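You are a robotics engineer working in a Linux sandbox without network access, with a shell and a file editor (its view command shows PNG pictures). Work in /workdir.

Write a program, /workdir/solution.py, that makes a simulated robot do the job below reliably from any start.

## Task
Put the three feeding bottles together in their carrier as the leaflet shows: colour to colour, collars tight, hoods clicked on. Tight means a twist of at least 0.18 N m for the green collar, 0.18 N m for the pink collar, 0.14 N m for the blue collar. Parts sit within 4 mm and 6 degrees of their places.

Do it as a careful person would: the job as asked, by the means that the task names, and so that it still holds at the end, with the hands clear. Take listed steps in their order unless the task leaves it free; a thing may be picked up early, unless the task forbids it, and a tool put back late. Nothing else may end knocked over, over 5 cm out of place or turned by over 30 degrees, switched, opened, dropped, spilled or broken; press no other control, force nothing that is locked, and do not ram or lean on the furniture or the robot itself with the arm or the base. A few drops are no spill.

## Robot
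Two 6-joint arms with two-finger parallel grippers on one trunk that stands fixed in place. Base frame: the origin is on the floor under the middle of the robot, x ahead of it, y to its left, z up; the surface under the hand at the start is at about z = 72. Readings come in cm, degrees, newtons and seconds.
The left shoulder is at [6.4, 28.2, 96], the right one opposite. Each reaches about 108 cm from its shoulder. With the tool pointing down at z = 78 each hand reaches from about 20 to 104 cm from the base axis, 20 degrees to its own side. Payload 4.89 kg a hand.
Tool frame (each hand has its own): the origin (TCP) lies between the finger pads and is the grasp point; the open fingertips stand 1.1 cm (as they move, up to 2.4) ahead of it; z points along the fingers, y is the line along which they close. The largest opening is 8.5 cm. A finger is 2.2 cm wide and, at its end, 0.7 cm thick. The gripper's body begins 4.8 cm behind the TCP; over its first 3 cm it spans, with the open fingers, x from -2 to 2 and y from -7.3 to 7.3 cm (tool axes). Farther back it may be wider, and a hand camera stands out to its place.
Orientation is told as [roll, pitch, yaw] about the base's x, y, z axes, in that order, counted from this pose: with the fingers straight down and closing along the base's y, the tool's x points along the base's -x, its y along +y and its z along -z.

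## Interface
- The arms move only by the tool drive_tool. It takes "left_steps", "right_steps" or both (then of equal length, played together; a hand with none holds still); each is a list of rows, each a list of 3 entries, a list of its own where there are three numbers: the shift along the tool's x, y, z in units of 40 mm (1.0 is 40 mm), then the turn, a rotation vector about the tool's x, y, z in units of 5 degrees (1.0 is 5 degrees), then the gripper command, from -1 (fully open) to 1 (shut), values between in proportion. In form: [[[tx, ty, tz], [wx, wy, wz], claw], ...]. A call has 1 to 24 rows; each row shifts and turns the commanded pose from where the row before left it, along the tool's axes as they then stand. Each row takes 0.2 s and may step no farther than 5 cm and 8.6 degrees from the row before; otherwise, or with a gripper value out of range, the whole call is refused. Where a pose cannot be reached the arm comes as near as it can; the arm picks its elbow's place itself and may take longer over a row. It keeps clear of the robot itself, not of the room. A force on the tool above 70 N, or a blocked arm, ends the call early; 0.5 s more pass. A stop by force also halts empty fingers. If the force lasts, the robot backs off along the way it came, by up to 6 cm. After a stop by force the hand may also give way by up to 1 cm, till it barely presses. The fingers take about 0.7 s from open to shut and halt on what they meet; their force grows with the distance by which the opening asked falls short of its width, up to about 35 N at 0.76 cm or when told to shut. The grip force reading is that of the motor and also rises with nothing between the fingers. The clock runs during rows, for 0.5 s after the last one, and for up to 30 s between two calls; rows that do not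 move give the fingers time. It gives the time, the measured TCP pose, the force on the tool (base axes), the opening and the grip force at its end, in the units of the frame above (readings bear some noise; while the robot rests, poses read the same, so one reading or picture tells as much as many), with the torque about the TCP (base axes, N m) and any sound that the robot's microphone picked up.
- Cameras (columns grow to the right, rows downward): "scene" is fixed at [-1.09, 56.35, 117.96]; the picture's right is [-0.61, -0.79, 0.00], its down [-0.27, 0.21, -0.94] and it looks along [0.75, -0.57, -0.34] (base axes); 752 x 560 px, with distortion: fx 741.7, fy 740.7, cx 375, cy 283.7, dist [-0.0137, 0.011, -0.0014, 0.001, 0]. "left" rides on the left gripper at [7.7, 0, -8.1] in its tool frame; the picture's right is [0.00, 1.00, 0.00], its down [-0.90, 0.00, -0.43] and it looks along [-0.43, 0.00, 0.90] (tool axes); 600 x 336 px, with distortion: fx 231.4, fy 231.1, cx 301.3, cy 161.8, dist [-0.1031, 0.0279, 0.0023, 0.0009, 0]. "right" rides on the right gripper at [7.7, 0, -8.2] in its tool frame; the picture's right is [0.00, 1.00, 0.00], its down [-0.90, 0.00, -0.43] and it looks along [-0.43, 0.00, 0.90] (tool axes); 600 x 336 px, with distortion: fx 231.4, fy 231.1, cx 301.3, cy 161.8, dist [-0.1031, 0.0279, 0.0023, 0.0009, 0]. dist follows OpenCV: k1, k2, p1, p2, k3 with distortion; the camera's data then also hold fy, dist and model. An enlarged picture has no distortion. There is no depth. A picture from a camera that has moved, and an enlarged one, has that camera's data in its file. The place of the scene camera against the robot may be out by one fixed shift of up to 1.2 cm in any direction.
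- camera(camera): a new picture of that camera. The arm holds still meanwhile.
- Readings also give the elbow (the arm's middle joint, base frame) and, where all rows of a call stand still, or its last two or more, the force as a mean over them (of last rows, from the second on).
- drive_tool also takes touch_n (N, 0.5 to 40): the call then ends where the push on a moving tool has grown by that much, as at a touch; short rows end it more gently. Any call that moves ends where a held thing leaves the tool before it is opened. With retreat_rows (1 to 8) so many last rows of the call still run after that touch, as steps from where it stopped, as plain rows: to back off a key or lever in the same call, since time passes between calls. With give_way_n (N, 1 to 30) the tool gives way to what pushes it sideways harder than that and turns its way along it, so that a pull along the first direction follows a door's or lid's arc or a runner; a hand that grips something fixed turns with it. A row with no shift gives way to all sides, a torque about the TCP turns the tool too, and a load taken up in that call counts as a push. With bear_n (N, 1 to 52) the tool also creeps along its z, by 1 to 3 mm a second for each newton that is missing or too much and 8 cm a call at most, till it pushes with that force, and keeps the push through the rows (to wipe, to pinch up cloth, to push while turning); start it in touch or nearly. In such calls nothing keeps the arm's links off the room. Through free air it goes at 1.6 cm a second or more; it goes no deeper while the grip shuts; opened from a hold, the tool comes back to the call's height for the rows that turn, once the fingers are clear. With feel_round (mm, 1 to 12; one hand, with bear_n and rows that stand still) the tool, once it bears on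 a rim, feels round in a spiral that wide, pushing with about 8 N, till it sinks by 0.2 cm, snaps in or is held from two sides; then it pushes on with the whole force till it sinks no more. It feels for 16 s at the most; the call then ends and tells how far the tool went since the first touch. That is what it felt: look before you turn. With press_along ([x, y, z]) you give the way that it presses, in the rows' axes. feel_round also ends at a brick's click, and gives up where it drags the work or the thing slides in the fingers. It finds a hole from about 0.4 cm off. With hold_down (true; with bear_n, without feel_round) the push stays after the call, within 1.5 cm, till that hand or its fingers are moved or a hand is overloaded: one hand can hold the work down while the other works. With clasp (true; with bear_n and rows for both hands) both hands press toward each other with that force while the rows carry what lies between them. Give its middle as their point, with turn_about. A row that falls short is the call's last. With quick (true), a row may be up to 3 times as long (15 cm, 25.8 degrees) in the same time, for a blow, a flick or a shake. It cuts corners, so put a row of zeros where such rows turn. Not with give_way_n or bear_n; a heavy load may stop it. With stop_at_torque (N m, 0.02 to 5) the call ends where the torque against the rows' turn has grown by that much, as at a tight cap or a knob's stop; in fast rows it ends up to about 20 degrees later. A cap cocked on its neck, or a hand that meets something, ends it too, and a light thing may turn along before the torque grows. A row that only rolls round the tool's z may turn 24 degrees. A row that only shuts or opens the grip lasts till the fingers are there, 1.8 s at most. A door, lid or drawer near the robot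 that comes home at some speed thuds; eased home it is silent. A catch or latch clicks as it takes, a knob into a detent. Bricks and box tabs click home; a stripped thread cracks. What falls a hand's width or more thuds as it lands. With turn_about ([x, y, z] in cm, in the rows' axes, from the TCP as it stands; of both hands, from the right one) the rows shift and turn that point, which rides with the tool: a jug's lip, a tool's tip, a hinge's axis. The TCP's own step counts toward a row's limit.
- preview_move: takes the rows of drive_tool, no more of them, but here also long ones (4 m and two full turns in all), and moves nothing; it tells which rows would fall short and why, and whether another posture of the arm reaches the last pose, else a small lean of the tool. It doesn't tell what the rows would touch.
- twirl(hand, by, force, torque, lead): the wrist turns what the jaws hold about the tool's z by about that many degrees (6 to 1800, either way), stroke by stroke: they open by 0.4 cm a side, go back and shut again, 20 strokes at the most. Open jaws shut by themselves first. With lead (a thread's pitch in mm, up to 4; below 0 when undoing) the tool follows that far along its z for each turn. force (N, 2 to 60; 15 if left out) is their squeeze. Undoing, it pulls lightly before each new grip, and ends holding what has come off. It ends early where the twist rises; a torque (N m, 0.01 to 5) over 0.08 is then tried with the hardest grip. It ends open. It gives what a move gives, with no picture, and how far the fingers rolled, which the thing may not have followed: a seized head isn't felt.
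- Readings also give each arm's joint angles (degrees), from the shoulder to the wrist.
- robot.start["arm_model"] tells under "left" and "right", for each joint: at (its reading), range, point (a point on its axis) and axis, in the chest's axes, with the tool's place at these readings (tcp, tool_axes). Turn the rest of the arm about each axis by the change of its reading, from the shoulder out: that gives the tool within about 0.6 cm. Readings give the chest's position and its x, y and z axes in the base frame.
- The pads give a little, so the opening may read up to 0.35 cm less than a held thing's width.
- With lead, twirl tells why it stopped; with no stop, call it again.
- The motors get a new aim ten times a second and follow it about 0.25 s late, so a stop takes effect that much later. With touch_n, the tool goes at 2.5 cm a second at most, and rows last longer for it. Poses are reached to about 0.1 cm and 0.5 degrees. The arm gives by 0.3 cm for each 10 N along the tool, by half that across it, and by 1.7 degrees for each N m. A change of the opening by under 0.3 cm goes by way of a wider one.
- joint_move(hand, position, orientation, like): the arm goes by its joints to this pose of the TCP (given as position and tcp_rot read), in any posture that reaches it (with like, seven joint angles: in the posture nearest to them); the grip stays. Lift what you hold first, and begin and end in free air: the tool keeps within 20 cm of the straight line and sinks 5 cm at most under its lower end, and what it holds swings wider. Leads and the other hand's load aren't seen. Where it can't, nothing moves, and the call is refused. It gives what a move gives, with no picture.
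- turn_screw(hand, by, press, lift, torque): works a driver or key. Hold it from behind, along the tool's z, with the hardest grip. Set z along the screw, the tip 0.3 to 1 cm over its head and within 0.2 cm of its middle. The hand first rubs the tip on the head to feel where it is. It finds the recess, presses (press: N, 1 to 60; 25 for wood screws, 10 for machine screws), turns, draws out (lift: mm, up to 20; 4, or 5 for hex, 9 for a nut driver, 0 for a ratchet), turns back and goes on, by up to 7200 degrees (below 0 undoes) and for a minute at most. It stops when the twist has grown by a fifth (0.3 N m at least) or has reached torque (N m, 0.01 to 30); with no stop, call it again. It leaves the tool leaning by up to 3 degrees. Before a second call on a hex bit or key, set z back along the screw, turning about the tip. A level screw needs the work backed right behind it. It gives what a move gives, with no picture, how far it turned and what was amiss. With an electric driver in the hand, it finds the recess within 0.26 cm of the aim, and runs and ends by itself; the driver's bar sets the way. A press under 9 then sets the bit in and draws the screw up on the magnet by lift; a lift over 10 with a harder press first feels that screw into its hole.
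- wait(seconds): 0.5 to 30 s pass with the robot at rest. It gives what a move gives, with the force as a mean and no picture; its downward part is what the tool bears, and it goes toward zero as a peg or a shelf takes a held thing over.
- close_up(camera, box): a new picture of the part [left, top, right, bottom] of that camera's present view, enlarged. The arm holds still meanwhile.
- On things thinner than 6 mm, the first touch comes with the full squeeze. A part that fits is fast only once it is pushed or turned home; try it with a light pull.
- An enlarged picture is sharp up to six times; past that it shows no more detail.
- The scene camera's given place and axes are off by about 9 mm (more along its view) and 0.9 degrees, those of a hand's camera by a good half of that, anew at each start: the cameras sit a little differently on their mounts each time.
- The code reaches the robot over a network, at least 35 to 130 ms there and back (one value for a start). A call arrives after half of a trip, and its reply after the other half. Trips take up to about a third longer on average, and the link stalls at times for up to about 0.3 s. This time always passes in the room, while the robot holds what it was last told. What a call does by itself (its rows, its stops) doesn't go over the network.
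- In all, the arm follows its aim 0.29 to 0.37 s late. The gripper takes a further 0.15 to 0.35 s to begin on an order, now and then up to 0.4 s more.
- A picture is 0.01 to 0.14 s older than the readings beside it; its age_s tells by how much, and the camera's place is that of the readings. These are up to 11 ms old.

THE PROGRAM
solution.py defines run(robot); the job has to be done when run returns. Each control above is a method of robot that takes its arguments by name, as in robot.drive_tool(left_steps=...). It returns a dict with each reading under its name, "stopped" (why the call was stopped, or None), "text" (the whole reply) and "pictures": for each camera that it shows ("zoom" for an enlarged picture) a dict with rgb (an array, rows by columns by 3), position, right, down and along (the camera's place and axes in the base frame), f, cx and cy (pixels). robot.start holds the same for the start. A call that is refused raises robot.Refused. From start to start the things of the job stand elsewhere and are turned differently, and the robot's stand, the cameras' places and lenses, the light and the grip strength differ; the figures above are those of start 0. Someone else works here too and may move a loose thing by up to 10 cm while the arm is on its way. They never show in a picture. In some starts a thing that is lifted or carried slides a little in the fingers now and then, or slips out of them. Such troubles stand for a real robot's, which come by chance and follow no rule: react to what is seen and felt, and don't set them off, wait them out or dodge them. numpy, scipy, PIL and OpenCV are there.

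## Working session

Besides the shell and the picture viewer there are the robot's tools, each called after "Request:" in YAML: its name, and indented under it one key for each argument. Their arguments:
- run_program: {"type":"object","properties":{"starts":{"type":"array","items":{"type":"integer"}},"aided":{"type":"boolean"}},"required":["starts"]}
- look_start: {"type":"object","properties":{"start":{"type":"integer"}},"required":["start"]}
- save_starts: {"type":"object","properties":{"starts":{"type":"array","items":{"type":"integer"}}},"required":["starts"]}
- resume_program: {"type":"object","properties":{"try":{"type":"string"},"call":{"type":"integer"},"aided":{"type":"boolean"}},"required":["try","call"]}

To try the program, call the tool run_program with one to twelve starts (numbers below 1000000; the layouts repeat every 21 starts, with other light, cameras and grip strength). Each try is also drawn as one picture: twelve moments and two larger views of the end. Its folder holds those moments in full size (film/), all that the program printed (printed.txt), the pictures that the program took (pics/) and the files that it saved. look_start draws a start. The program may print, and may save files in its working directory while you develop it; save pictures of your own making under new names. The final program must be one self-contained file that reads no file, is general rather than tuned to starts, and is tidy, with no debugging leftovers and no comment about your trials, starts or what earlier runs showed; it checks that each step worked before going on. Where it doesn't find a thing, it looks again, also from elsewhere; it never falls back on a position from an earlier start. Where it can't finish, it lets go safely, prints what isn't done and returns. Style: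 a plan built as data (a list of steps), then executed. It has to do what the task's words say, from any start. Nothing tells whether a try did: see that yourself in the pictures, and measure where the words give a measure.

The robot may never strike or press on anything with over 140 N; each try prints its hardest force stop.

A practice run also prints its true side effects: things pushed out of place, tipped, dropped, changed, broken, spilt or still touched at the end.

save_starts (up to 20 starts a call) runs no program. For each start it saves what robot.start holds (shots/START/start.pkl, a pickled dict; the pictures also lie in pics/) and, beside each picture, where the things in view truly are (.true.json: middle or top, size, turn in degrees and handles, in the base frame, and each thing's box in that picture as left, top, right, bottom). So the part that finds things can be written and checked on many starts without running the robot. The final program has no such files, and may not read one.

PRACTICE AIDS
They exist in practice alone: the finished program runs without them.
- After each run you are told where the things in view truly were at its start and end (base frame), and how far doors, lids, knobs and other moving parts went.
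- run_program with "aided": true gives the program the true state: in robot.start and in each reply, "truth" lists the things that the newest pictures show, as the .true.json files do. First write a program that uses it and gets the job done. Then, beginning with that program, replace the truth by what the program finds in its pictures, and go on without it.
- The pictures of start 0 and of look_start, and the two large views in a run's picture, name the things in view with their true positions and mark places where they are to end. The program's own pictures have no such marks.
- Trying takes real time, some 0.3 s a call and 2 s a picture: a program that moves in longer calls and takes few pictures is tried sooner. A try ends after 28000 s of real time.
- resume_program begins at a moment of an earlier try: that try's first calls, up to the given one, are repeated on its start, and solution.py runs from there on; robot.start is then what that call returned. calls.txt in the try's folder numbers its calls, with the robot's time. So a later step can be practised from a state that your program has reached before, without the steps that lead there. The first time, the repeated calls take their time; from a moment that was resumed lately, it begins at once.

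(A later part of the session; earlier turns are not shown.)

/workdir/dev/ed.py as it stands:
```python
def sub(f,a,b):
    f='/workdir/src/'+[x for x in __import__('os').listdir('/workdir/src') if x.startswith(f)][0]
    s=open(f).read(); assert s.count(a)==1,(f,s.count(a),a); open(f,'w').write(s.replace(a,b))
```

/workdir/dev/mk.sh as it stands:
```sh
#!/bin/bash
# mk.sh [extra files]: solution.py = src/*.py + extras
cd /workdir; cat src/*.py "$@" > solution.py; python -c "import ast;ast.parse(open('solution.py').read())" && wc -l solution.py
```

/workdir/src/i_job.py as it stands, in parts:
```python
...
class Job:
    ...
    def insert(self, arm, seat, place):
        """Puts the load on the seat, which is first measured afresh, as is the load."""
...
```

```bash
cd /workdir && cat src/i_job.py
```

```text
# ---------------------------------------------------------------- the job

@dataclass(frozen=True)
class Seat:
    """Where a kind of part goes: what it is centred on, how high its foot ends over the cup's floor, how far
    over that it first meets anything, the push in newtons that takes it home, and the sound that it then makes."""
    on: str
    height: float
    entry: float
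    push: float
    sound: str = ""


SEATS = {"bottle": Seat("cup", 0.0, 3.2, 8), "tube": Seat("bottle", 3.7, 1.0, 5), "teat": Seat("tube", 11.45, 0.9, 6),
         "collar": Seat("bottle", 10.7, 1.1, 8), "hood": Seat("collar", 11.3, 0.9, 25, "snap")}
OWN_COLOURS = {"tube": "white", "teat": "amber"}
TIGHT = {"green": 0.18, "pink": 0.18, "blue": 0.14}
TWIST_MARGIN = 0.22
# A collar goes down by PITCH a turn, and takes between these many degrees to be tight.
PITCH, LEAST_TURN, MOST_TURN = 0.3, 500, 1200

# Places for the cameras as (eye, target, yaw). They are given from the middle cup and for the left hand.
OVER_TABLE = [((-22, 40, 38), (-8, 36, 0), 0), ((3, 42, 36), (0, 36, 0), 0), ((3, 14, 38), (-2, 14, 0), 0), ((-22, 12, 38), (-8, 14, 0), 0)]
NEAR_CARRIER = [((-3, 12, 25), (-3, 0, 0), -90), ((-22, 0, 24), (-2, 0, 0), 0), ((-4, 0, 26), (-3, 0, 0), 0), ((-6, -9, 25), (-2, 0, 0), 70)]
ELSEWHERE = [(0, 0, 0), (8, -9, -4), (-5, 9, -2), (4, 16, 2)]


def colour_of(kind, place):
    return OWN_COLOURS.get(kind, place)


class Job:
    """The steps of the job. Each checks its own result and raises Trouble if that is not as it should be."""

    def __init__(self, robot):
        self.world = World()
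        self.rig = Rig(robot, self.world)
        self.fast, self.turned = set(), Counter()
        self.surveyed = self.just_surveyed = False
        self.blocked, self.tried, self.insertions = None, [], 0

    # ------------------------------------------------------------ looking

    def tour(self, arm, places, offset=(0, 0, 0)):
        """Takes the camera to each of the places in turn."""
        mirror = np.array([1, SIDE[arm.name], 1])
        for eye, target, yaw in places:
            origin = self.world.carrier.pose.at
            self.rig.view_from(arm, origin + np.add(eye, offset) * mirror, origin + target * mirror, yaw * mirror[1])
            yield

    def set_up(self):
        """Finds the carrier, calibrates the cameras on it and finds everything else."""
        world, rig = self.world, self.rig
        world.carrier, world.fixed = None, [block("unknown", (25, -80, world.table), (115, 80, 99))]
        for (x, y), arm in product(((52, 4), (66, -6), (40, 20), (75, 25)), rig.arms):
            eye = np.array([x, y * SIDE[arm.name], 115.0])
            rig.view_from(arm, eye, eye + [12, 0, -42], 0)
            world.carrier = find_carrier([rig.look(arm)], world.table)
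            if world.carrier:
                break
        else:
            raise Trouble("the carrier is not to be seen")
        behind = world.carrier.pose.at[0] + 18
        world.fixed = [block("unknown", (20, -70, world.table), (100, 70, 83)), block("unknown", (behind, -70, world.table), (behind + 20, 70, 98.5))]
        views, zooms = [], []
        for arm in rig.arms:
            for i, _ in enumerate(self.tour(arm, OVER_TABLE + NEAR_CARRIER)):
                views.append(rig.look(arm))
                zooms += [rig.look(arm, (dot.foot + 2 * cup.middle) / 3, 5)
                          for dot, cup in zip(world.carrier.dots, world.carrier.cups.values()) if i > 1]
        mounts = [arm.mount for arm in rig.arms]
        carrier, score = fit_carrier(world.carrier, zooms, (2, 1.2, 0.7, 0.4, 0.25, 0.2), mounts=mounts, table=world.table)
        if score < 0.35:
            for arm in rig.arms:
                arm.mount = Mount()
            raise Trouble("the cameras could not be calibrated on the carrier")
        for view in views:
            view.update()
        world.carrier, world.table = carrier, carrier.pose.at[2] - Carrier.RISE
        world.board = find_board(views, carrier)
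        world.fixed = [world.board, *find_pegs(views, world.board), find_leaflet(views, carrier)]
        self.find_parts([view for view in views if view.eye[2] > world.table + 32])
        self.surveyed = not self.missing()

    def seat(self, kind, place):
        return Part(kind, colour_of(kind, place), self.world.carrier.cups[place].foot + SEATS[kind].height * UP)

    def missing(self):
        """The kinds and colours of the parts that are neither in their places, nor held, nor known to lie about."""
        wanted = Counter((kind, colour_of(kind, place)) for kind, place in product(SEATS, COLOURS))
        known = [*self.world.loose, *self.world.mounted.values(), *(arm.load for arm in self.rig.arms if arm.load)]
        return list((wanted - Counter((part.kind, part.colour) for part in known)).elements())

    def find_parts(self, views):
        """Finds the loose parts. A part on top of a stack becomes one of them if it shows somewhere else."""
        world = self.world
        world.loose = []
        tops = {(part.kind, place): part for place in COLOURS for part in world.stack(place)[1:][-1:]}
        doubtful = {key: part for key, part in tops.items() if key not in self.fast and not evident(part, views, world.things())}
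        world.mounted = {key: part for key, part in world.mounted.items() if key not in doubtful}
        seats = [self.seat(kind, place) for place in COLOURS for kind in [*SEATS][len(world.stack(place)) - 1:][:1]]
        world.loose = detect(self.missing(), views, world, seats)
        for key, part in doubtful.items():
            world.loose = [other for other in world.loose if other.name != part.name or apart(other.middle, part.middle) > 1]
            if (part.kind, part.colour) in self.missing():
                world.mounted[key] = part

    def survey(self):
        """Finds the carrier and the loose parts anew, looking from elsewhere while any is missing."""
        world = self.world
        for offset in ELSEWHERE:
            views = [self.rig.look(arm) for arm in self.rig.arms for _ in self.tour(arm, OVER_TABLE, offset)]
            old = world.carrier
            new, score = fit_carrier(old, views, (1.5, 0.8, 0.4), world.mounted.values())
            if score < 0.35:
                new = fit_carrier(find_carrier(views, world.table) or old, views, (1.5, 0.8, 0.4))[0]
            world.carrier = new
            world.mounted = {key: new.pose.carried(old.pose.relative(part)) for key, part in world.mounted.items()}
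            self.find_parts(views)
            if not self.missing():
                break
        self.surveyed = self.just_surveyed = True

    def check_around(self, arm, point, radius):
        """Makes sure that no loose part near the point has been moved."""
        near = [part for part in self.world.loose if apart(part.middle[:2], point[:2]) < radius]
        if near and not self.just_surveyed:
            view, things = self.rig.look(arm), self.world.things()
            for part in near:
                if Edges(part, view, 0.5, neighbours(part, things)).share > 0.7 and filled(part, [view], things) < 0.12:
                    raise Changed(f"the {part.name} has been moved")

    def sight_loose(self, part, views):
        """Measures a loose part afresh."""
        world = self.world
        seen = fit_loose(part, views, world, world.things(), (1.0, 0.5, 0.25), lean=6)
        world.loose[world.loose.index(part)] = seen
        if not evident(seen, views[-1:], world.things()):
            raise Changed(f"the {part.name} is not where it was")
        return seen

    def sight_standing(self, part, views):
        """Measures afresh where a cup, or a part in its place, stands."""
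        seen = fit(part, views, (0.8, 0.4, 0.2), self.world.things(), 0, lambda each: [(UP, each.foot, part.foot[2], 0.002)])
        if seen.score < 0.25 or apart(seen.foot, part.foot) > 0.6 and not self.just_surveyed:
            raise Changed(f"the {part.name} in the carrier is not where it was")
        return seen

    def sight_load(self, arm):
        """Measures, with both cameras, how the part sits between the fingers. Tells by how much that has changed."""
        side = arm.pose.axes[:, 1]
        guess = replace(arm.pose.carried(arm.load), pinch=side * np.sqrt(max(1 - arm.gap / arm.grip.width, 0)))
        views = [self.rig.look(each, guess.middle, guess.size + 1, at_load=True) for each in self.rig.arms]

        def centred(part):
            return [(side, part.at(height), side @ arm.pose.at, 0.01) for height in (arm.grip.low, arm.grip.high)]

        seen = max((fit(guess, views, reaches, self.world.things(), lean, centred)
                    for reaches, lean in (((0.5, 0.3, 0.15), 4), ((2.0, 1.0, 0.5, 0.3, 0.15), 15))), key=lambda part: part.score)
        if seen.score < 0.25:
            raise Trouble(f"the {guess.name} cannot be made out between the fingers")
        arm.load = arm.pose.relative(replace(seen, pinch=arm.load.pinch))
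        return max(apart(seen.at(height), guess.at(height)) for height in (0, seen.solid.height))

    def inspect(self, seat):
        """Measures, with both cameras, a part that should be on its seat."""
        views = [self.rig.look(arm, seat.middle, seat.size + 1) for arm in self.rig.arms]
        return fit(seat, views, (1.0, 0.5, 0.25), self.world.things(), lean=5)

    # ------------------------------------------------------------ handling

    def close_on(self, grasp, way_out):
        """Takes the open fingers the last of the way, feeling for anything in it, and shuts them."""
        arm = grasp.arm
        arm.way_out = way_out
        if self.rig.shift(arm, grasp.pose, step=0.5, touch_n=6):
            raise Changed(f"the fingers met something at the {grasp.part.name}")
        self.rig.settle(arm, grasp.pose)
        self.shut(grasp)

    def shut(self, grasp):
        self.rig.drive(grasp.arm, [grasp.grip.tight])
        if not grasp.grip.agrees(grasp.arm.gap):
            raise Changed(f"the fingers missed the {grasp.part.name}")

    def let_go(self, arm):
        """Opens the fingers and draws them back."""
        arm.load = None
        self.rig.drive(arm, [arm.grip.wide])
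        self.rig.shift(arm, arm.aim.backed(arm.way_out), step=1.0, rest=2)
        arm.way_out = 0.0

    def take(self, grasp):
        """Picks up a part, which is measured twice on the way to it."""
        rig, arm, views = self.rig, grasp.arm, []
        self.tried.append(grasp)
        arm.grip = grasp.grip
        rig.travel(arm, grasp.pose.backed(grasp.depth + HOVER), grasp.grip.wide)
        self.check_around(arm, grasp.part.middle, 20)
        for _ in range(2):
            views.append(rig.look(arm, grasp.part.middle, grasp.part.size + 1))
            before, grasp = grasp, replace(grasp, part=self.sight_loose(grasp.part, views))
            if apart(grasp.pose.at, before.pose.at) > 0.7 or grasp.cost(self.world) == np.inf:
                raise Trouble(f"the {grasp.part.name} needs another grasp")
            arm.aim = arm.pose
            if rig.shift(arm, grasp.pose.backed(grasp.depth), rest=2):
                raise Changed(f"the {arm.name} hand met something")
        self.just_surveyed = False
        self.close_on(grasp, grasp.depth)
        self.world.loose.remove(grasp.part)
        arm.load, self.insertions = grasp.pose.relative(grasp.part), 0
        rig.shift(arm, arm.aim.shifted(LIFT * UP), step=0.8)
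        arm.way_out = 0.0

    def set_aside(self, arm):
        """Puts the load down on a free spot."""
        world, rig = self.world, self.rig
        goals = (plan_seating(world, arm, arm.grip, arm.load, spot)[1] for spot in free_spots(world, arm.load))
        goal = next(filter(None, goals), None)
        if goal is None:
            raise Changed(f"there is no place to put the {arm.load.name} down")
        rig.travel(arm, goal.shifted(LIFT * UP))
        rig.shift(arm, goal.shifted(-0.8 * UP), step=0.3, touch_n=3)
        world.loose.append(arm.pose.carried(arm.load))
        arm.way_out, self.surveyed = depth(arm.load) + 3, False
        self.let_go(arm)

    def empty_hands(self):
        for arm in self.rig.arms:
            if arm.load:
                self.set_aside(arm)

    def make_room(self, point):
        """Moves the loose part next to the point to a free spot."""
        near = [part for part in self.world.loose if apart(part.middle[:2], point[:2]) < 20]
        for part in sorted(near, key=lambda part: apart(part.middle[:2], point[:2])):
            for spot in free_spots(self.world, part):
                if grasp := plan_grasp(self.rig, [part], spot, self.tried):
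                    self.take(grasp)
                    return self.set_aside(grasp.arm)

    def lower(self, arm, goal, seat):
        """Lowers the load until it bears, and feels for the way in if that is too soon. Tells whether it is home."""
        rig, rule, earlier = self.rig, SEATS[seat.kind], len(self.rig.heard)

        def home():
            if rule.sound:
                return rule.sound in rig.heard[earlier:]
            return arm.pose.carried(arm.load).foot[2] < seat.foot[2] + arm.grip.drop + 0.3

        entry = goal.shifted((rule.entry + arm.grip.drop + 0.6) * UP)
        if rig.shift(arm, entry, step=0.5, touch_n=5):
            return False
        rig.settle(arm, entry)
        rig.shift(arm, goal.shifted(-(0.4 + rule.push / 25) * UP), step=0.2, touch_n=rule.push)
        if not home():
            rig.feel_in(arm, 1.4 * rule.push)
        return home()

    def insert(self, arm, seat, place):
        """Puts the load on the seat, which is first measured afresh, as is the load."""
        world, rig = self.world, self.rig
        self.insertions += 1
        goal = plan_seating(world, arm, arm.grip, arm.load, seat)[1]
        if goal is None or self.insertions > 3:
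            self.set_aside(arm)
            raise Trouble(f"the {seat.name} does not go in as it was held")
        base = world.mounted.get((SEATS[seat.kind].on, place), world.carrier.cups[place])
        top = max(part.at(part.solid.height)[2] for part in world.stack(place))
        over = (top + 1.0 - seat.foot[2]) * UP
        rig.travel(arm, plan_lookout(rig, arm, goal.shifted(over + UP), base))
        views = [rig.look(arm, base.middle, base.size + 1)]
        rig.shift(arm, goal.shifted(over + UP))
        watch = plan_watch(rig, arm, [goal, goal.shifted(over + UP), goal.backed(depth(arm.load) + 3)], np.r_[seat.foot[:2], top + 1.5])
        if watch is None:
            raise Trouble(f"there is no place to watch the {seat.name} from")
        rig.travel(rig.other(arm), watch, OPEN, alone=False)
        views.append(rig.look(rig.other(arm), base.middle, base.size + 1))
        seat.foot[:2] = self.sight_standing(base, views).foot[:2]
        for _ in range(3):
            change = self.sight_load(arm)
            goal = seating(goal, arm.load, seat)
            rig.shift(arm, goal.shifted(over))
            if change < 0.3:
                break
        rig.settle(arm, goal.shifted(over), 0.15)
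        self.just_surveyed = False
        if not self.lower(arm, goal, seat):
            rig.shift(arm, goal.shifted(over), step=1.0)
            raise Trouble(f"the {seat.name} stopped short of its place")
        arm.way_out = depth(arm.load) + 3
        world.mounted[seat.kind, place] = seat
        self.let_go(arm)

    def stroke(self, turner, start, angle, torque):
        """Turns the collar clockwise by the angle at most. Tells by how much, and whether the torque was reached."""
        def turned(degrees):
            return start.turned(turn(UP, -degrees), start.at).shifted(-degrees / 360 * PITCH * UP)

        if self.rig.drive(turner, [turned(degrees) for degrees in np.linspace(0, angle, angle // 6 + 1)[1:]], stop_at_torque=0.13):
            done = bearing(start.axes[:, 0] @ turn(UP, bearing(turner.pose.axes[:, 0])))
            for degrees in np.arange(done, angle + 2, 2):
                self.rig.drive(turner, [turned(degrees)] * 4)
                if turner.moment[2] >= torque:
                    return degrees, True
        return angle, False

    def screw_down(self, twist, angle, place):
        """Turns the collar, stroke by stroke, until it is tight. If it binds early, it is eased back once."""
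        rig, turner, start, eased = self.rig, twist.arm, twist.pose, False
        for _ in range(MOST_TURN // angle):
            degrees, bound = self.stroke(turner, start, angle, TIGHT[place] + TWIST_MARGIN)
            if bound and (eased or self.turned[place] > LEAST_TURN):
                return True
            if bound:
                eased = True
                rig.shift(turner, start)
            else:
                self.turned[place] += degrees
                rig.drive(turner, [TWIST.wide - 0.3, *glide(turner.name, turner.aim, start), start])
                rig.settle(turner, start, 0.15)
                self.shut(twist)
        return False

    # ------------------------------------------------------------ the steps

    def put(self, kind, place):
        world, seat = self.world, self.seat(kind, place)
        if not self.holder(kind, place):
            self.empty_hands()
            in_place = [part for part in world.loose if part.distance(seat.surface()).min() < 0.3]
            parts = [part for part in in_place or world.loose if part.name == seat.name]
            if not in_place + parts:
                raise Changed(f"the {seat.name} is not to be found")
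            grasp = plan_grasp(self.rig, parts, seat, self.tried)
            if grasp is None:
                raise Blocked(f"there is no way to bring the {seat.name} to its place", (in_place + parts)[0].middle)
            self.take(grasp)
        arm = self.holder(kind, place)
        self.insert(arm, seat, place)
        if SEATS[kind].sound:
            self.fast.add((kind, place))
        else:
            seen = self.inspect(seat)
            if seen.score < 0.2 or apart(seen.middle, seat.middle) > 0.45 or seen.tilt > 7:
                del world.mounted[kind, place]
                raise Changed(f"the {seat.name} is not in its place")
        self.tried = []
        self.rig.park(self.rig.other(arm))

    def tighten(self, kind, place):
        world, rig = self.world, self.rig
        self.empty_hands()
        plan = plan_tightening(rig, world.mounted["bottle", place], world.mounted[kind, place], self.tried)
        if plan is None:
            raise Blocked(f"there is no way to hold the {place} bottle", world.mounted[kind, place].middle)
        hold, twist, angle = plan
        holder, turner = hold.arm, twist.arm
        holder.grip, turner.grip = HOLD, TWIST
        self.tried.append(hold)
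        rig.travel(holder, hold.pose.backed(hold.depth + 2), HOLD.wide - 0.3)
        self.check_around(holder, hold.pose.backed(10).at, 25)
        hold = replace(hold, part=self.sight_standing(hold.part, [rig.look(holder, hold.part.middle, 7)]))
        rig.settle(holder, hold.pose.backed(hold.depth), 0.1)
        self.close_on(hold, hold.depth + 2)
        rig.travel(turner, twist.pose.backed(7), TWIST.wide, alone=False)
        twist = replace(twist, part=self.sight_standing(twist.part, [rig.look(turner, twist.part.middle, 4)]))
        rig.settle(turner, twist.pose.backed(4), 0.1)
        self.just_surveyed = False
        self.close_on(twist, 10.0)
        tight = self.screw_down(twist, angle, place)
        self.let_go(turner)
        self.let_go(holder)
        if not tight:
            del world.mounted[kind, place], self.turned[place]
            raise Changed(f"the {place} collar does not take the thread")
        seat = world.mounted[kind, place] = twist.part.moved(shift=-2 * PITCH * UP)
        if self.turned[place] <= LEAST_TURN and self.inspect(seat).middle[2] > seat.middle[2] + PITCH:
            world.mounted[kind, place] = twist.part
            raise Trouble(f"the {place} collar binds before it is down")
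        self.fast.add((kind, place))
        self.tried = []
        rig.park(holder)

    # ------------------------------------------------------------ between the steps

    def has(self, step):
        return (step.kind, step.place) in (self.fast if step.action is Job.tighten else self.world.mounted)

    def holder(self, kind, place):
        """The arm that holds the part for that place, or None."""
        return next((arm for arm in self.rig.arms if arm.load and arm.load.name == self.seat(kind, place).name), None)

    def note(self, trouble):
        """Notes what a trouble calls for before the next step."""
        for arm in self.rig.arms:
            arm.aim = arm.pose
        self.surveyed &= not isinstance(trouble, Changed)
        self.blocked = trouble.point if isinstance(trouble, Blocked) else None

    def get_clear(self):
        """Takes the hands off whatever a step that failed has left them at."""
        for arm in sorted(self.rig.arms, key=lambda arm: -arm.pose.at[2]):
            if arm.way_out and not arm.load:
                self.let_go(arm)
            if self.world.room(arm.hull(arm.pose)) < 0.3:
                self.rig.shift(arm, arm.aim.shifted(2 * LIFT * UP), step=0.5, touch_n=15)

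    def get_ready(self):
        """Gets the hands clear, finds what is not known, and makes room where there was none."""
        if self.world.board is None:
            self.set_up()
        self.get_clear()
        if self.blocked is not None:
            point, self.blocked = self.blocked, None
            self.make_room(point)
        if not self.surveyed:
            self.survey()

    def clear_off(self):
        self.get_clear()
        self.empty_hands()
        for arm in self.rig.arms:
            self.rig.park(arm)
```

```bash
cd /workdir && cat src/j_run.py dev/dbg.py
```

```text
# ---------------------------------------------------------------- the plan

@dataclass(frozen=True)
class Step:
    """The stages follow the leaflet's order; within a stage the order is free."""
    stage: int
    action: callable
    kind: str
    place: str

    def __str__(self):
        return f"{self.action.__name__} the {self.kind} at the {self.place} mark"


STAGES = [(Job.put, "bottle"), (Job.put, "tube"), (Job.put, "teat"), (Job.put, "collar"), (Job.tighten, "collar"), (Job.put, "hood")]
PLAN = [Step(stage, action, kind, place) for stage, (action, kind) in enumerate(STAGES) for place in COLOURS]
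TRIES = 8


def execute(job, plan, troubles):
    """Works through the plan until it is done or a step keeps failing."""
    failures = Counter()
    while not all(map(job.has, plan)) and max(failures.values(), default=0) < TRIES:
        step = "get ready"
        try:
            job.get_ready()
            step = min((step for step in plan if not job.has(step)),
                       key=lambda step: (step.stage, not job.holder(step.kind, step.place), failures[step] // 2))
            step.action(job, step.kind, step.place)
        except troubles as trouble:
            print(f"Trying to {step}: {trouble}.")
            failures[step] += 1
            job.note(trouble)


def run(robot):
    job, troubles = Job(robot), (Trouble, robot.Refused)
    execute(job, PLAN, troubles)
    for _ in range(3):
        try:
            job.clear_off()
            break
        except troubles as trouble:
            print(f"Trying to get the hands clear: {trouble}.")
            job.note(trouble)
    left = [str(step) for step in PLAN if not job.has(step)]
    print("Not done: " + "; ".join(left) if left else "All three bottles are put together.")
    if "crack" in job.rig.heard:
        print("Something was heard to crack.")

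# ---- development logging
import pickle, time
RESUME=None
LOG=open('log.txt','w'); VIEWS=[]; TRUTH={}
def log(*a): print(*a,file=LOG,flush=True)
def r2(x): return np.round(x,2).tolist()
def terr(p):
    n=p.kind if p.kind in('teat','tube') else p.colour
    C=[t for t in TRUTH.get('now') or [] if n in t['name'] and t['name'].split()[-1]==p.kind]
    if not C: return ''
    t=min(C,key=lambda t:apart(np.array(t['centre']),p.middle))
    return f"ERR {r2(p.middle-t['centre'])} tilt {p.tilt:.1f}/{t['tilt']}"
class Spy:
    def __init__(s,r): s.r=r; s.start=r.start; s.n=0; s.t=0
    def __getattr__(s,k):
        f=getattr(s.r,k)
        if not callable(f) or isinstance(f,type): return f
        def g(**kw):
            t0=time.time(); r=f(**kw); WALL[k]+=time.time()-t0; s.n+=1; s.t=r.get('time',s.t)
            if k in('camera','close_up'): TRUTH['now']=(r.get('truth') or [])+(TRUTH['last'] if TRUTH.get('n')==s.n-1 else []); TRUTH['last']=r.get('truth') or []; TRUTH['n']=s.n; TRUTH['pic']=r['pictures'].get('zoom') or r['pictures'][kw['camera']]
            elif k=='preview_move':
                if 'short' in r['text']: log('    PREVIEW',r['text'][:300])
            else:
                ex=[l[:110] for l in r['text'].split('\n') if not l.startswith(('left_','right_','chest','time')) and 'joints allow a turn' not in l and l.strip()]
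                h='left' if 'left_steps' in kw else 'right'; o={a:b for a,b in kw.items() if 'steps' not in a and a!='press_along'}
                if ex or VERB: log('    #',s.n,h,o,r[h+'_position'],'gap',r[h+'_finger_gap'],'F',r[h+'_ft_force'],'M',r[h+'_moment'],ex)
            return r
        return g
VERB=False; WALL=Counter(); SET=[]
def wrap(cls,name,show):
    f=getattr(cls,name)
    def g(*a,**k):
        r=f(*a,**k)
        m=show(r,*a[1:],**k)
        if m is not None: log(f'  {name} #{SPY.n} t{SPY.t:.0f}',m)
        return r
    g.__name__=name; setattr(cls,name,g)
_fit=fit; _look=Rig.look; LAST={}
def fit(part,views,*a,**k):
    r=_fit(part,views,*a,**k); LAST['fit']=r
    if len(views)<3: VIEWS.append(dict(n=SPY.n,who=__import__('sys')._getframe(1).f_code.co_name,guess=(part.kind,part.colour,part.foot,part.axis,0,part.pinch),got=(r.foot,r.axis,r.score),views=[v.rec for v in views],truth=TRUTH.get('now')))
    return r
def look(s,arm,*a,**k):
    v=_look(s,arm,*a,**k); pic=dict(TRUTH['pic']); pic['rgb']=cv2.imencode('.jpg',pic['rgb'],[1,97])[1]
    v.rec=dict(n=SPY.n,hand=arm.name,pic=pic,pose=(arm.pose.at,arm.pose.axes),gap=arm.gap,pieces=[p.astype(np.float32) for p in v.pieces],zoom=bool(a)); ALL.append(v.rec)
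    return v
Rig.look=look; ALL=[]
wrap(Job,'sight_loose',lambda r,p,v:f'{r.name} sc {r.score:.2f} d {r2(r.middle-p.middle)} {terr(r)}')
wrap(Job,'sight_standing',lambda r,p,v:f'{r.name} sc {r.score:.2f} d {r2(r.middle-p.middle)} {terr(r)}')
wrap(Job,'sight_load',lambda r,a:f"gap {a.gap} sc {LAST['fit'].score:.2f} change {r:.2f} {terr(a.pose.carried(a.load))}")
wrap(Job,'inspect',lambda r,s:f'{r.name} sc {r.score:.2f} d {r2(r.middle-s.middle)} {terr(r)}')
wrap(Job,'lower',lambda r,a,g,s:f'{r} short {a.pose.carried(a.load).foot[2]-s.foot[2]:.2f} off {r2((a.pose.at-g.at)[:2])} F {r2(a.force)} gap {a.gap}')
_feel=Rig.feel_in
def feel(s,a,f):
    p=a.pose.at; _feel(s,a,f); log('  feel moved',r2(a.pose.at-p))
Rig.feel_in=feel
wrap(Job,'close_on',lambda _,r,w:f'{r.arm.name} w{r.grip.width} gap {r.arm.gap} lean {r.lean}')
wrap(Job,'screw_down',lambda r,t,an,p:f'{r} turned {JOB.turned[p]}')
wrap(Job,'stroke',lambda r,a,s,an,t:f'{r} {an} M {r2(a.moment)} F {r2(a.force)}' if r[1] or VERB else None)
wrap(Job,'find_parts',lambda r,v:' '.join(f'{p.kind[:2]}{p.score:.2f}' for p in JOB.world.loose))
_note=Job.note
def note(s,t): log(f'TROUBLE #{SPY.n}',t); _note(s,t)
Job.note=note
_init=Job.__init__
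def state(j): return dict(world=j.world,arms=[{k:v for k,v in a.__dict__.items() if k!='lens'} for a in j.rig.arms],job={k:v for k,v in j.__dict__.items() if k not in('world','rig','tried')})
def plain(x,memo):
    if id(x) in memo: return memo[id(x)]
    if isinstance(x,dict): return {k:plain(v,memo) for k,v in x.items()}
    if isinstance(x,(list,tuple)): return type(x)(plain(v,memo) for v in x)
    if type(x).__name__ in('World','Part','Pose','Slab','Dot','Carrier','Mount','Grip'): memo[id(x)]=o={'__c':type(x).__name__}; o['d']=plain(x.__dict__,memo); return o
    return x
def fancy(x,memo):
    if isinstance(x,dict) and '__c' in x:
        if id(x) not in memo: memo[id(x)]=o=object.__new__(globals()[x['__c']]); o.__dict__.update(fancy(x['d'],memo))
        return memo[id(x)]
    if isinstance(x,dict): return {k:fancy(v,memo) for k,v in x.items()}
    if isinstance(x,(list,tuple)): return type(x)(fancy(v,memo) for v in x)
    return x
STATES={}
def snap():
    STATES[SPY.n]=pickle.loads(pickle.dumps(plain(state(JOB),{})))
def before(name):
    f=getattr(Job,name)
    def g(*a,**k): snap(); log(f'>{name} #{SPY.n}',*[x for x in a[1:] if isinstance(x,str)]); return f(*a,**k)
    g.__name__=name; setattr(Job,name,g); return f,g
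_m=dict(before(n) for n in('put','tighten','survey','set_aside','make_room'))
PLAN=[replace(s,action=_m[s.action]) for s in PLAN]
_settle=Rig.settle
def settle(s,arm,goal,*a):
    e=apart(arm.pose.at,goal.at); n=SPY.n; _settle(s,arm,goal,*a); SET.append((__import__('sys')._getframe(1).f_code.co_name,a,round(e,2),round(apart(arm.pose.at,goal.at),2),SPY.n-n))
Rig.settle=settle
def init(s,r):
    global JOB; JOB=s
    if RESUME:
        r.start=dict(r.start,pictures=pickle.load(open('/workdir/shots/0/start.pkl','rb'))['pictures'])
    _init(s,r)
    if RESUME:
        D=pickle.load(open(f'/workdir/runs/{RESUME[0]}/fits.pkl','rb')); S=fancy(D['states'][RESUME[1]],{}); SPY.n=RESUME[1]
        s.world.__dict__.update(S['world'].__dict__); s.__dict__.update(S['job'])
        for a,d,l in zip(s.rig.arms,S['arms'],D['lens']): a.__dict__.update(d); a.lens=l; a.read(r.start)
Job.__init__=init
_run=run
def run(robot):
    global SPY; SPY=Spy(robot); t=time.process_time()
    try: _run(SPY)
    finally:
        log('cpu',round(time.process_time()-t),'calls',SPY.n,'time',SPY.t)
        log('wall',{k:round(v) for k,v in WALL.items()})
        pickle.dump(dict(states=STATES,lens=[a.lens for a in JOB.rig.arms],settles=SET,fits=VIEWS,all=ALL,mounts={a.name:(a.mount.shift,a.mount.turn,a.mount.grey) for a in JOB.rig.arms}),open('fits.pkl','wb'))
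```

```bash
cd /workdir && export OMP_NUM_THREADS=1 && python - <<'E'
import sys; sys.path.insert(0,'dev')
from ed import sub
sub('h','''    """Poses in which to put the part down at the roomiest places on the board: upright, else lying.
    A collar does not lie, but is stood on its edge so that it tips upright."""''','''    """Poses in which to put the part down at the roomiest places on the board, the steadiest first.
    A collar does not lie, but is stood on its edge so that it tips upright."""''')
sub('h','''    for tilt, place in product((0, lying, -lying), (best, second)):''','''    for tilt, place in product((lying, -lying, 0) if part.kind == "tube" else (0, lying, -lying), (best, second)):''')
E
dev/mk.sh dev/dbg.py; (timeout 550 python dev/sim.py 15 2>&1 | tail -30) & (timeout 550 python dev/sim.py 6 2>&1 | tail -30); wait
```

```text
1975 solution.py
Trying to put the tube at the blue mark: there is no way to bring the white tube to its place.
   sim: set down white tube [60.5 17.  74.2] 79
All three bottles are put together.
== 15 seated 15 calls 419 t 935 hits {} cpu 49
Trying to put the bottle at the pink mark: there is no way to bring the pink bottle to its place.
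   sim: set down pink bottle [60.5 20.  78.6] 0
All three bottles are put together.
== 6 seated 15 calls 427 t 959 hits {} cpu 52
```

Request:
run_program:
  starts: [10,12,15,6,17,18,19,13]
  aided: true

```text
start 10: the program ran to its end; ended at 1422 s after 877 calls; force stops 0; side effects: none; picture: runs/023_start10/film.png
truly, at the start (base frame, cm): green feeding bottle middle [47.4, -6.0, 78.6], turned -38.0 degrees; vent tube middle [49.3, 5.4, 74.2], turned -171.0 degrees; teat middle [35.5, 14.0, 74.0], turned -56.0 degrees; pink feeding bottle middle [75.7, 14.0, 74.6], turned 87.0 degrees; vent tube middle [53.9, 14.8, 74.2], turned -108.0 degrees; teat middle [54.3, -41.5, 75.0], turned 78.0 degrees; blue feeding bottle middle [47.5, 26.7, 77.6], turned 156.0 degrees; vent tube middle [38.9, -14.2, 73.7], turned 68.0 degrees; teat middle [61.4, -32.1, 75.0], turned 113.0 degrees; green collar middle [37.7, -35.6, 73.8], turned -2.0 degrees; green hood middle [45.5, -25.6, 75.5], turned -6.0 degrees; pink collar middle [48.3, -51.0, 73.7], turned -78.0 degrees; pink hood middle [36.7, -28.1, 75.1], turned 115.0 degrees; blue collar middle [61.9, -53.4, 73.0], turned 135.0 degrees; blue hood middle [66.0, -40.4, 75.5], turned 16.0 degrees; bottle leaflet middle [83.3, -11.4, 85.3], turned -90.0 degrees
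truly, at the end (base frame, cm): green feeding bottle middle [59.6, -4.7, 79.2], turned -6.0 degrees; teat middle [59.5, -21.1, 87.1], turned -120.0 degrees; pink feeding bottle middle [59.6, -12.9, 79.2], turned 169.0 degrees; teat middle [59.6, -4.8, 87.1], turned 106.0 degrees; blue feeding bottle middle [59.5, -21.1, 79.2], turned 110.0 degrees; teat middle [59.5, -12.9, 87.1], turned 122.0 degrees; green collar middle [59.6, -4.7, 84.7], turned 37.0 degrees; green hood middle [59.6, -4.7, 87.5], turned 21.0 degrees; pink collar middle [59.6, -12.9, 84.7], turned -158.0 degrees; pink hood middle [59.6, -12.9, 87.5], turned -84.0 degrees; blue collar middle [59.5, -21.1, 84.7], turned -10.0 degrees; blue hood middle [59.5, -21.1, 87.5], turned 45.0 degrees
Trying to put the bottle at the pink mark: there is no way to bring the pink bottle to its place.
All three bottles are put together.

start 12: the program ran to its end; ended at 1352 s after 914 calls; force stops 0; side effects: none; picture: runs/023_start12/film.png
truly, at the start (base frame, cm): green feeding bottle middle [65.0, 18.1, 78.6], turned 130.0 degrees; vent tube middle [64.5, 38.1, 76.3], turned -177.0 degrees; teat middle [48.1, 35.6, 74.5], turned 58.0 degrees; pink feeding bottle middle [51.2, 17.8, 78.6], turned -62.0 degrees; vent tube middle [52.5, 2.3, 74.2], turned 156.0 degrees; teat middle [46.3, -14.0, 74.5], turned -158.0 degrees; blue feeding bottle middle [85.9, 26.8, 74.6], turned 88.0 degrees; vent tube middle [70.5, 35.8, 76.3], turned -58.0 degrees; teat middle [46.9, -27.7, 74.6], turned -57.0 degrees; green collar middle [47.3, -5.3, 73.7], turned -18.0 degrees; green hood middle [66.5, -35.0, 75.5], turned -90.0 degrees; pink collar middle [56.7, -37.3, 74.0], turned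 77.0 degrees; pink hood middle [72.5, -26.0, 75.5], turned -54.0 degrees; blue collar middle [54.1, -13.8, 74.0], turned 170.0 degrees; blue hood middle [73.8, -39.0, 75.5], turned 18.0 degrees; bottle carrier middle [68.9, -3.0, 74.9], turned -90.0 degrees
truly, at the end (base frame, cm): green feeding bottle middle [69.5, 5.3, 79.2], turned 113.0 degrees; teat middle [69.5, 5.3, 87.1], turned 117.0 degrees; pink feeding bottle middle [69.5, -3.0, 79.2], turned 148.0 degrees; vent tube middle [69.8, -11.2, 81.6], turned 79.0 degrees; teat middle [69.6, -3.1, 87.1], turned -151.0 degrees; blue feeding bottle middle [69.7, -11.2, 79.2], turned 106.0 degrees; teat middle [69.8, -11.2, 87.1], turned -60.0 degrees; green collar middle [69.5, 5.3, 84.7], turned -5.0 degrees; green hood middle [69.5, 5.3, 87.5], turned -60.0 degrees; pink collar middle [69.5, -3.0, 84.7], turned 88.0 degrees; pink hood middle [69.6, -3.0, 87.5], turned -20.0 degrees; blue collar middle [69.7, -11.2, 84.7], turned 97.0 degrees; blue hood middle [69.7, -11.2, 87.5], turned -15.0 degrees
Trying to put the bottle at the blue mark: there is no way to bring the blue bottle to its place.
Trying to put the collar at the pink mark: the fingers missed the pink collar.
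All three bottles are put together.

start 15: the program ran to its end; ended at 1330 s after 908 calls; force stops 0; side effects: none; picture: runs/023_start15/film.png
truly, at the start (base frame, cm): green feeding bottle middle [53.1, 27.4, 77.6], turned 8.0 degrees; vent tube middle [38.0, 1.4, 76.3], turned 42.0 degrees; teat middle [49.1, -26.0, 75.0], turned 5.0 degrees; pink feeding bottle middle [56.8, 16.8, 78.6], turned -123.0 degrees; vent tube middle [64.3, 26.2, 76.3], turned -105.0 degrees; teat middle [48.8, -17.1, 75.0], turned -77.0 degrees; blue feeding bottle middle [39.8, 27.8, 77.6], turned -60.0 degrees; vent tube middle [41.6, 8.6, 74.2], turned 4.0 degrees; teat middle [44.6, -7.6, 75.0], turned 95.0 degrees; green collar middle [37.9, -25.6, 73.8], turned -161.0 degrees; green hood middle [36.5, -49.8, 75.0], turned 171.0 degrees; pink collar middle [44.6, -39.0, 74.0], turned 68.0 degrees; pink hood middle [52.2, -45.0, 75.5], turned -166.0 degrees; blue collar middle [37.4, -12.1, 73.7], turned 95.0 degrees; blue hood middle [63.6, -48.2, 75.5], turned 113.0 degrees; bottle leaflet middle [82.9, -11.4, 85.3], turned -95.0 degrees
truly, at the end (base frame, cm): green feeding bottle middle [59.5, -4.6, 79.2], turned -24.0 degrees; teat middle [59.5, -4.6, 87.1], turned 30.0 degrees; pink feeding bottle middle [59.5, -12.8, 79.2], turned -168.0 degrees; vent tube middle [59.5, -4.7, 81.6], turned -138.0 degrees; blue feeding bottle middle [59.6, -21.0, 79.2], turned -106.0 degrees; vent tube middle [59.5, -21.0, 81.6], turned 52.0 degrees; teat middle [59.6, -21.0, 87.1], turned 64.0 degrees; green collar middle [59.5, -4.6, 84.7], turned -151.0 degrees; green hood middle [59.5, -4.6, 87.5], turned -171.0 degrees; pink collar middle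 [59.5, -12.8, 84.7], turned 82.0 degrees; pink hood middle [59.5, -12.8, 87.5], turned -135.0 degrees; blue collar middle [59.6, -21.0, 84.7], turned 23.0 degrees; blue hood middle [59.6, -21.0, 87.5], turned 140.0 degrees
Trying to put the tube at the blue mark: there is no way to bring the white tube to its place.
Trying to put the teat at the blue mark: the amber teat has left the fingers.
All three bottles are put together.

start 6: the program ran to its end; ended at 1451 s after 887 calls; force stops 0; side effects: none; picture: runs/023_start6/film.png
truly, at the start (base frame, cm): green feeding bottle middle [51.3, 22.0, 78.6], turned -173.0 degrees; vent tube middle [37.4, 15.6, 76.3], turned 2.0 degrees; teat middle [52.5, 31.9, 74.0], turned 81.0 degrees; pink feeding bottle middle [77.9, 24.4, 74.6], turned -85.0 degrees; vent tube middle [36.7, -12.2, 76.3], turned 14.0 degrees; teat middle [36.5, -18.9, 74.5], turned 164.0 degrees; blue feeding bottle middle [48.2, 1.6, 78.6], turned -100.0 degrees; vent tube middle [36.3, 2.1, 76.3], turned 83.0 degrees; teat middle [36.2, -25.3, 74.0], turned 103.0 degrees; green collar middle [42.8, -34.5, 74.0], turned -4.0 degrees; green hood middle [62.5, -42.9, 75.5], turned -135.0 degrees; pink collar middle [66.3, -31.5, 74.0], turned 115.0 degrees; pink hood middle [45.0, -7.5, 75.5], turned -177.0 degrees; blue collar middle [45.2, -43.0, 74.0], turned 91.0 degrees; blue hood middle [57.5, -27.9, 75.5], turned 54.0 degrees; bottle carrier middle [58.9, -8.0, 74.9], turned -90.0 degrees
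truly, at the end (base frame, cm): green feeding bottle middle [59.5, 0.2, 79.2], turned 157.0 degrees; teat middle [59.5, 0.2, 87.1], turned -24.0 degrees; pink feeding bottle middle [59.5, -8.0, 79.2], turned 73.0 degrees; teat middle [59.6, -16.2, 87.1], turned 154.0 degrees; blue feeding bottle middle [59.6, -16.1, 79.2], turned -145.0 degrees; green collar middle [59.5, 0.2, 84.7], turned -37.0 degrees; green hood middle [59.5, 0.2, 87.5], turned -105.0 degrees; pink collar middle [59.5, -8.0, 84.7], turned 51.0 degrees; pink hood middle [59.5, -8.0, 87.5], turned -146.0 degrees; blue collar middle [59.6, -16.1, 84.7], turned 80.0 degrees; blue hood middle [59.6, -16.1, 87.5], turned 85.0 degrees
Trying to put the bottle at the pink mark: there is no way to bring the pink bottle to its place.
Trying to put the collar at the blue mark: the blue collar stopped short of its place.
All three bottles are put together.

start 17: the program ran to its end; ended at 1354 s after 828 calls; force stops 0; side effects: none; picture: runs/023_start17/film.png
truly, at the start (base frame, cm): green feeding bottle middle [56.8, 23.4, 78.6], turned -58.0 degrees; vent tube middle [40.6, 24.9, 74.2], turned -76.0 degrees; teat middle [30.6, -18.2, 74.0], turned -17.0 degrees; pink feeding bottle middle [54.0, 42.6, 74.6], turned 179.0 degrees; vent tube middle [31.1, 25.0, 76.3], turned 106.0 degrees; teat middle [32.3, 15.9, 74.6], turned -165.0 degrees; blue feeding bottle middle [38.7, 7.9, 78.6], turned -141.0 degrees; vent tube middle [39.9, -1.2, 74.2], turned 27.0 degrees; teat middle [57.0, -26.3, 75.0], turned -11.0 degrees; green collar middle [41.8, -24.6, 74.0], turned 92.0 degrees; green hood middle [52.8, -41.2, 75.3], turned 120.0 degrees; pink collar middle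 [41.7, -32.0, 74.0], turned 163.0 degrees; pink hood middle [41.0, -9.0, 75.5], turned 150.0 degrees; blue collar middle [32.4, -10.1, 73.7], turned 115.0 degrees; blue hood middle [62.4, -35.4, 75.5], turned -78.0 degrees; bottle carrier middle [53.9, -3.0, 74.9], turned -90.0 degrees
truly, at the end (base frame, cm): green feeding bottle middle [54.4, 5.2, 79.2], turned -89.0 degrees; pink feeding bottle middle [54.5, -2.9, 79.2], turned -142.0 degrees; teat middle [54.4, -11.1, 87.1], turned 26.0 degrees; blue feeding bottle middle [54.4, -11.1, 79.2], turned 175.0 degrees; green collar middle [54.4, 5.2, 84.7], turned 6.0 degrees; green hood middle [54.4, 5.2, 87.5], turned 46.0 degrees; pink collar middle [54.5, -2.9, 84.7], turned 162.0 degrees; pink hood middle [54.5, -2.9, 87.5], turned -180.0 degrees; blue collar middle [54.4, -11.1, 84.7], turned 18.0 degrees; blue hood middle [54.4, -11.1, 87.5], turned -44.0 degrees
Trying to put the tube at the blue mark: there is no way to bring the white tube to its place.
All three bottles are put together.

start 18: the program ran to its end; ended at 361 s after 258 calls; force stops 0; side effects: none; picture: runs/023_start18/film.png
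truly, at the start (base frame, cm): green feeding bottle middle [69.4, 20.2, 78.6], turned -14.0 degrees; vent tube middle [75.4, 36.1, 73.2], turned -125.0 degrees; teat middle [57.6, 42.0, 74.0], turned 56.0 degrees; pink feeding bottle middle [64.2, 37.4, 78.6], turned -90.0 degrees; vent tube middle [43.3, 4.4, 73.7], turned 107.0 degrees; teat middle [42.4, 23.6, 74.7], turned -137.0 degrees; blue feeding bottle middle [54.1, 33.4, 78.6], turned 50.0 degrees; vent tube middle [72.9, 5.0, 73.6], turned 41.0 degrees; teat middle [42.1, -22.9, 74.6], turned -50.0 degrees; green collar middle [53.3, 11.0, 74.0], turned 133.0 degrees; green hood middle [54.1, -4.9, 75.5], turned -3.0 degrees; pink collar middle [41.9, -36.6, 73.5], turned 123.0 degrees; pink hood middle [57.0, -30.1, 75.5], turned -97.0 degrees; blue collar middle [46.3, -7.2, 74.0], turned -46.0 degrees; blue hood middle [70.5, -16.4, 75.5], turned 51.0 degrees; bottle carrier middle [63.9, 2.0, 74.9], turned -90.0 degrees
truly, at the end (base frame, cm): green feeding bottle middle [64.3, 10.1, 79.2], turned -30.0 degrees; vent tube middle [64.3, 1.9, 81.6], turned -28.0 degrees; teat middle [57.6, 42.0, 74.0], turned 56.0 degrees; pink feeding bottle middle [64.4, 2.0, 79.2], turned -135.0 degrees; vent tube middle [64.4, 10.1, 81.6], turned 62.0 degrees; teat middle [42.4, 23.6, 74.7], turned -137.0 degrees; blue feeding bottle middle [64.5, -6.2, 79.2], turned -145.0 degrees; vent tube middle [72.9, 5.0, 73.6], turned 41.0 degrees; teat middle [42.0, -22.9, 74.6], turned -50.0 degrees; green collar middle [53.3, 11.0, 74.0], turned 133.0 degrees; green hood middle [54.1, -4.9, 75.5], turned -3.0 degrees; pink collar middle [41.9, -36.6, 73.5], turned 123.0 degrees; pink hood middle [57.0, -30.1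, 75.5], turned -97.0 degrees; blue collar middle [46.3, -7.2, 74.0], turned -46.0 degrees; blue hood middle [70.5, -16.4, 75.5], turned 51.0 degrees
Trying to put the tube at the blue mark: there is no way to bring the white tube to its place.
Trying to put the tube at the blue mark: there is no way to bring the white tube to its place.
Trying to put the tube at the blue mark: there is no way to bring the white tube to its place.
Trying to put the tube at the blue mark: there is no way to bring the white tube to its place.
Trying to put the tube at the blue mark: there is no way to bring the white tube to its place.
Trying to put the tube at the blue mark: there is no way to bring the white tube to its place.
Trying to put the tube at the blue mark: there is no way to bring the white tube to its place.
Trying to put the tube at the blue mark: there is no way to bring the white tube to its place.
Not done: put the tube at the blue mark; put the teat at the green mark; put the teat at the pink mark; put the teat at the blue mark; put the collar at the green mark; put the collar at the pink mark; put the collar at the blue mark; tighten the collar at the green mark; tighten the collar at the pink mark; tighten the collar at the blue mark; put the hood at the green mark; put the hood at the pink mark; put the hood at the blue mark

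start 19: the program ran to its end; ended at 1230 s after 801 calls; force stops 0; side effects: none; picture: runs/023_start19/film.png
truly, at the start (base frame, cm): green feeding bottle middle [48.8, 16.9, 78.6], turned -23.0 degrees; vent tube middle [59.2, 38.2, 74.2], turned 126.0 degrees; teat middle [50.4, 41.7, 75.0], turned -24.0 degrees; pink feeding bottle middle [56.3, 27.2, 78.6], turned -8.0 degrees; vent tube middle [63.9, 45.3, 76.3], turned 78.0 degrees; teat middle [46.0, -20.0, 75.0], turned -112.0 degrees; blue feeding bottle middle [49.4, 28.8, 78.6], turned -180.0 degrees; vent tube middle [66.0, 38.2, 73.6], turned 90.0 degrees; teat middle [61.0, -11.0, 75.0], turned 115.0 degrees; green collar middle [48.2, -9.1, 74.0], turned -160.0 degrees; green hood middle [71.3, -19.7, 75.0], turned -68.0 degrees; pink collar middle [37.3, -22.9, 73.7], turned 127.0 degrees; pink hood middle [51.2, -32.1, 75.1], turned 131.0 degrees; blue collar middle [38.6, -4.0, 74.0], turned 91.0 degrees; blue hood middle [41.1, -32.9, 75.0], turned -97.0 degrees; bottle carrier middle [58.9, 7.0, 74.9], turned -90.0 degrees
truly, at the end (base frame, cm): green feeding bottle middle [59.7, 15.0, 79.2], turned -39.0 degrees; teat middle [59.6, 14.9, 87.1], turned -41.0 degrees; pink feeding bottle middle [59.7, 6.8, 79.2], turned -54.0 degrees; blue feeding bottle middle [59.7, -1.4, 79.2], turned 135.0 degrees; green collar middle [59.7, 15.0, 84.7], turned 77.0 degrees; green hood middle [59.7, 15.0, 87.5], turned 54.0 degrees; pink collar middle [59.7, 6.8, 84.7], turned 129.0 degrees; pink hood middle [59.7, 6.8, 87.5], turned 144.0 degrees; blue collar middle [59.7, -1.4, 84.7], turned 22.0 degrees; blue hood middle [59.7, -1.4, 87.5], turned 114.0 degrees
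All three bottles are put together.

start 13: the program ran to its end; ended at 1343 s after 854 calls; force stops 0; side effects: none; picture: runs/023_start13/film.png
truly, at the start (base frame, cm): green feeding bottle middle [45.7, 23.1, 78.6], turned 84.0 degrees; vent tube middle [45.9, 14.0, 74.2], turned -163.0 degrees; teat middle [31.9, 24.9, 74.5], turned -171.0 degrees; pink feeding bottle middle [54.3, 32.1, 77.6], turned -69.0 degrees; vent tube middle [37.3, 30.9, 76.3], turned -9.0 degrees; teat middle [43.7, -24.4, 75.0], turned 5.0 degrees; blue feeding bottle middle [33.8, 7.3, 78.6], turned -22.0 degrees; vent tube middle [62.4, 25.1, 73.6], turned 120.0 degrees; teat middle [32.1, -15.4, 74.6], turned 161.0 degrees; green collar middle [52.3, -49.3, 73.0], turned 27.0 degrees; green hood middle [43.4, -49.4, 74.5], turned 176.0 degrees; pink collar middle [51.2, -27.9, 74.0], turned 121.0 degrees; pink hood middle [32.0, -38.0, 75.2], turned 171.0 degrees; blue collar middle [31.7, -1.7, 73.6], turned -114.0 degrees; blue hood middle [65.6, -39.0, 75.1], turned -164.0 degrees; bottle leaflet middle [77.2, -6.8, 85.3], turned -91.0 degrees
truly, at the end (base frame, cm): green feeding bottle middle [54.6, 0.3, 79.2], turned 52.0 degrees; teat middle [54.6, -16.1, 87.1], turned -118.0 degrees; pink feeding bottle middle [54.6, -8.0, 79.2], turned -110.0 degrees; blue feeding bottle middle [54.6, -16.1, 79.2], turned -69.0 degrees; green collar middle [54.6, 0.3, 84.7], turned -70.0 degrees; green hood middle [54.6, 0.3, 87.5], turned -155.0 degrees; pink collar middle [54.6, -8.0, 84.7], turned 154.0 degrees; pink hood middle [54.6, -8.0, 87.5], turned 1.0 degrees; blue collar middle [54.6, -16.1, 84.7], turned 24.0 degrees; blue hood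 middle [54.6, -16.1, 87.5], turned 16.0 degrees
Trying to put the teat at the green mark: the amber teat is not where it was.
All three bottles are put together.
```

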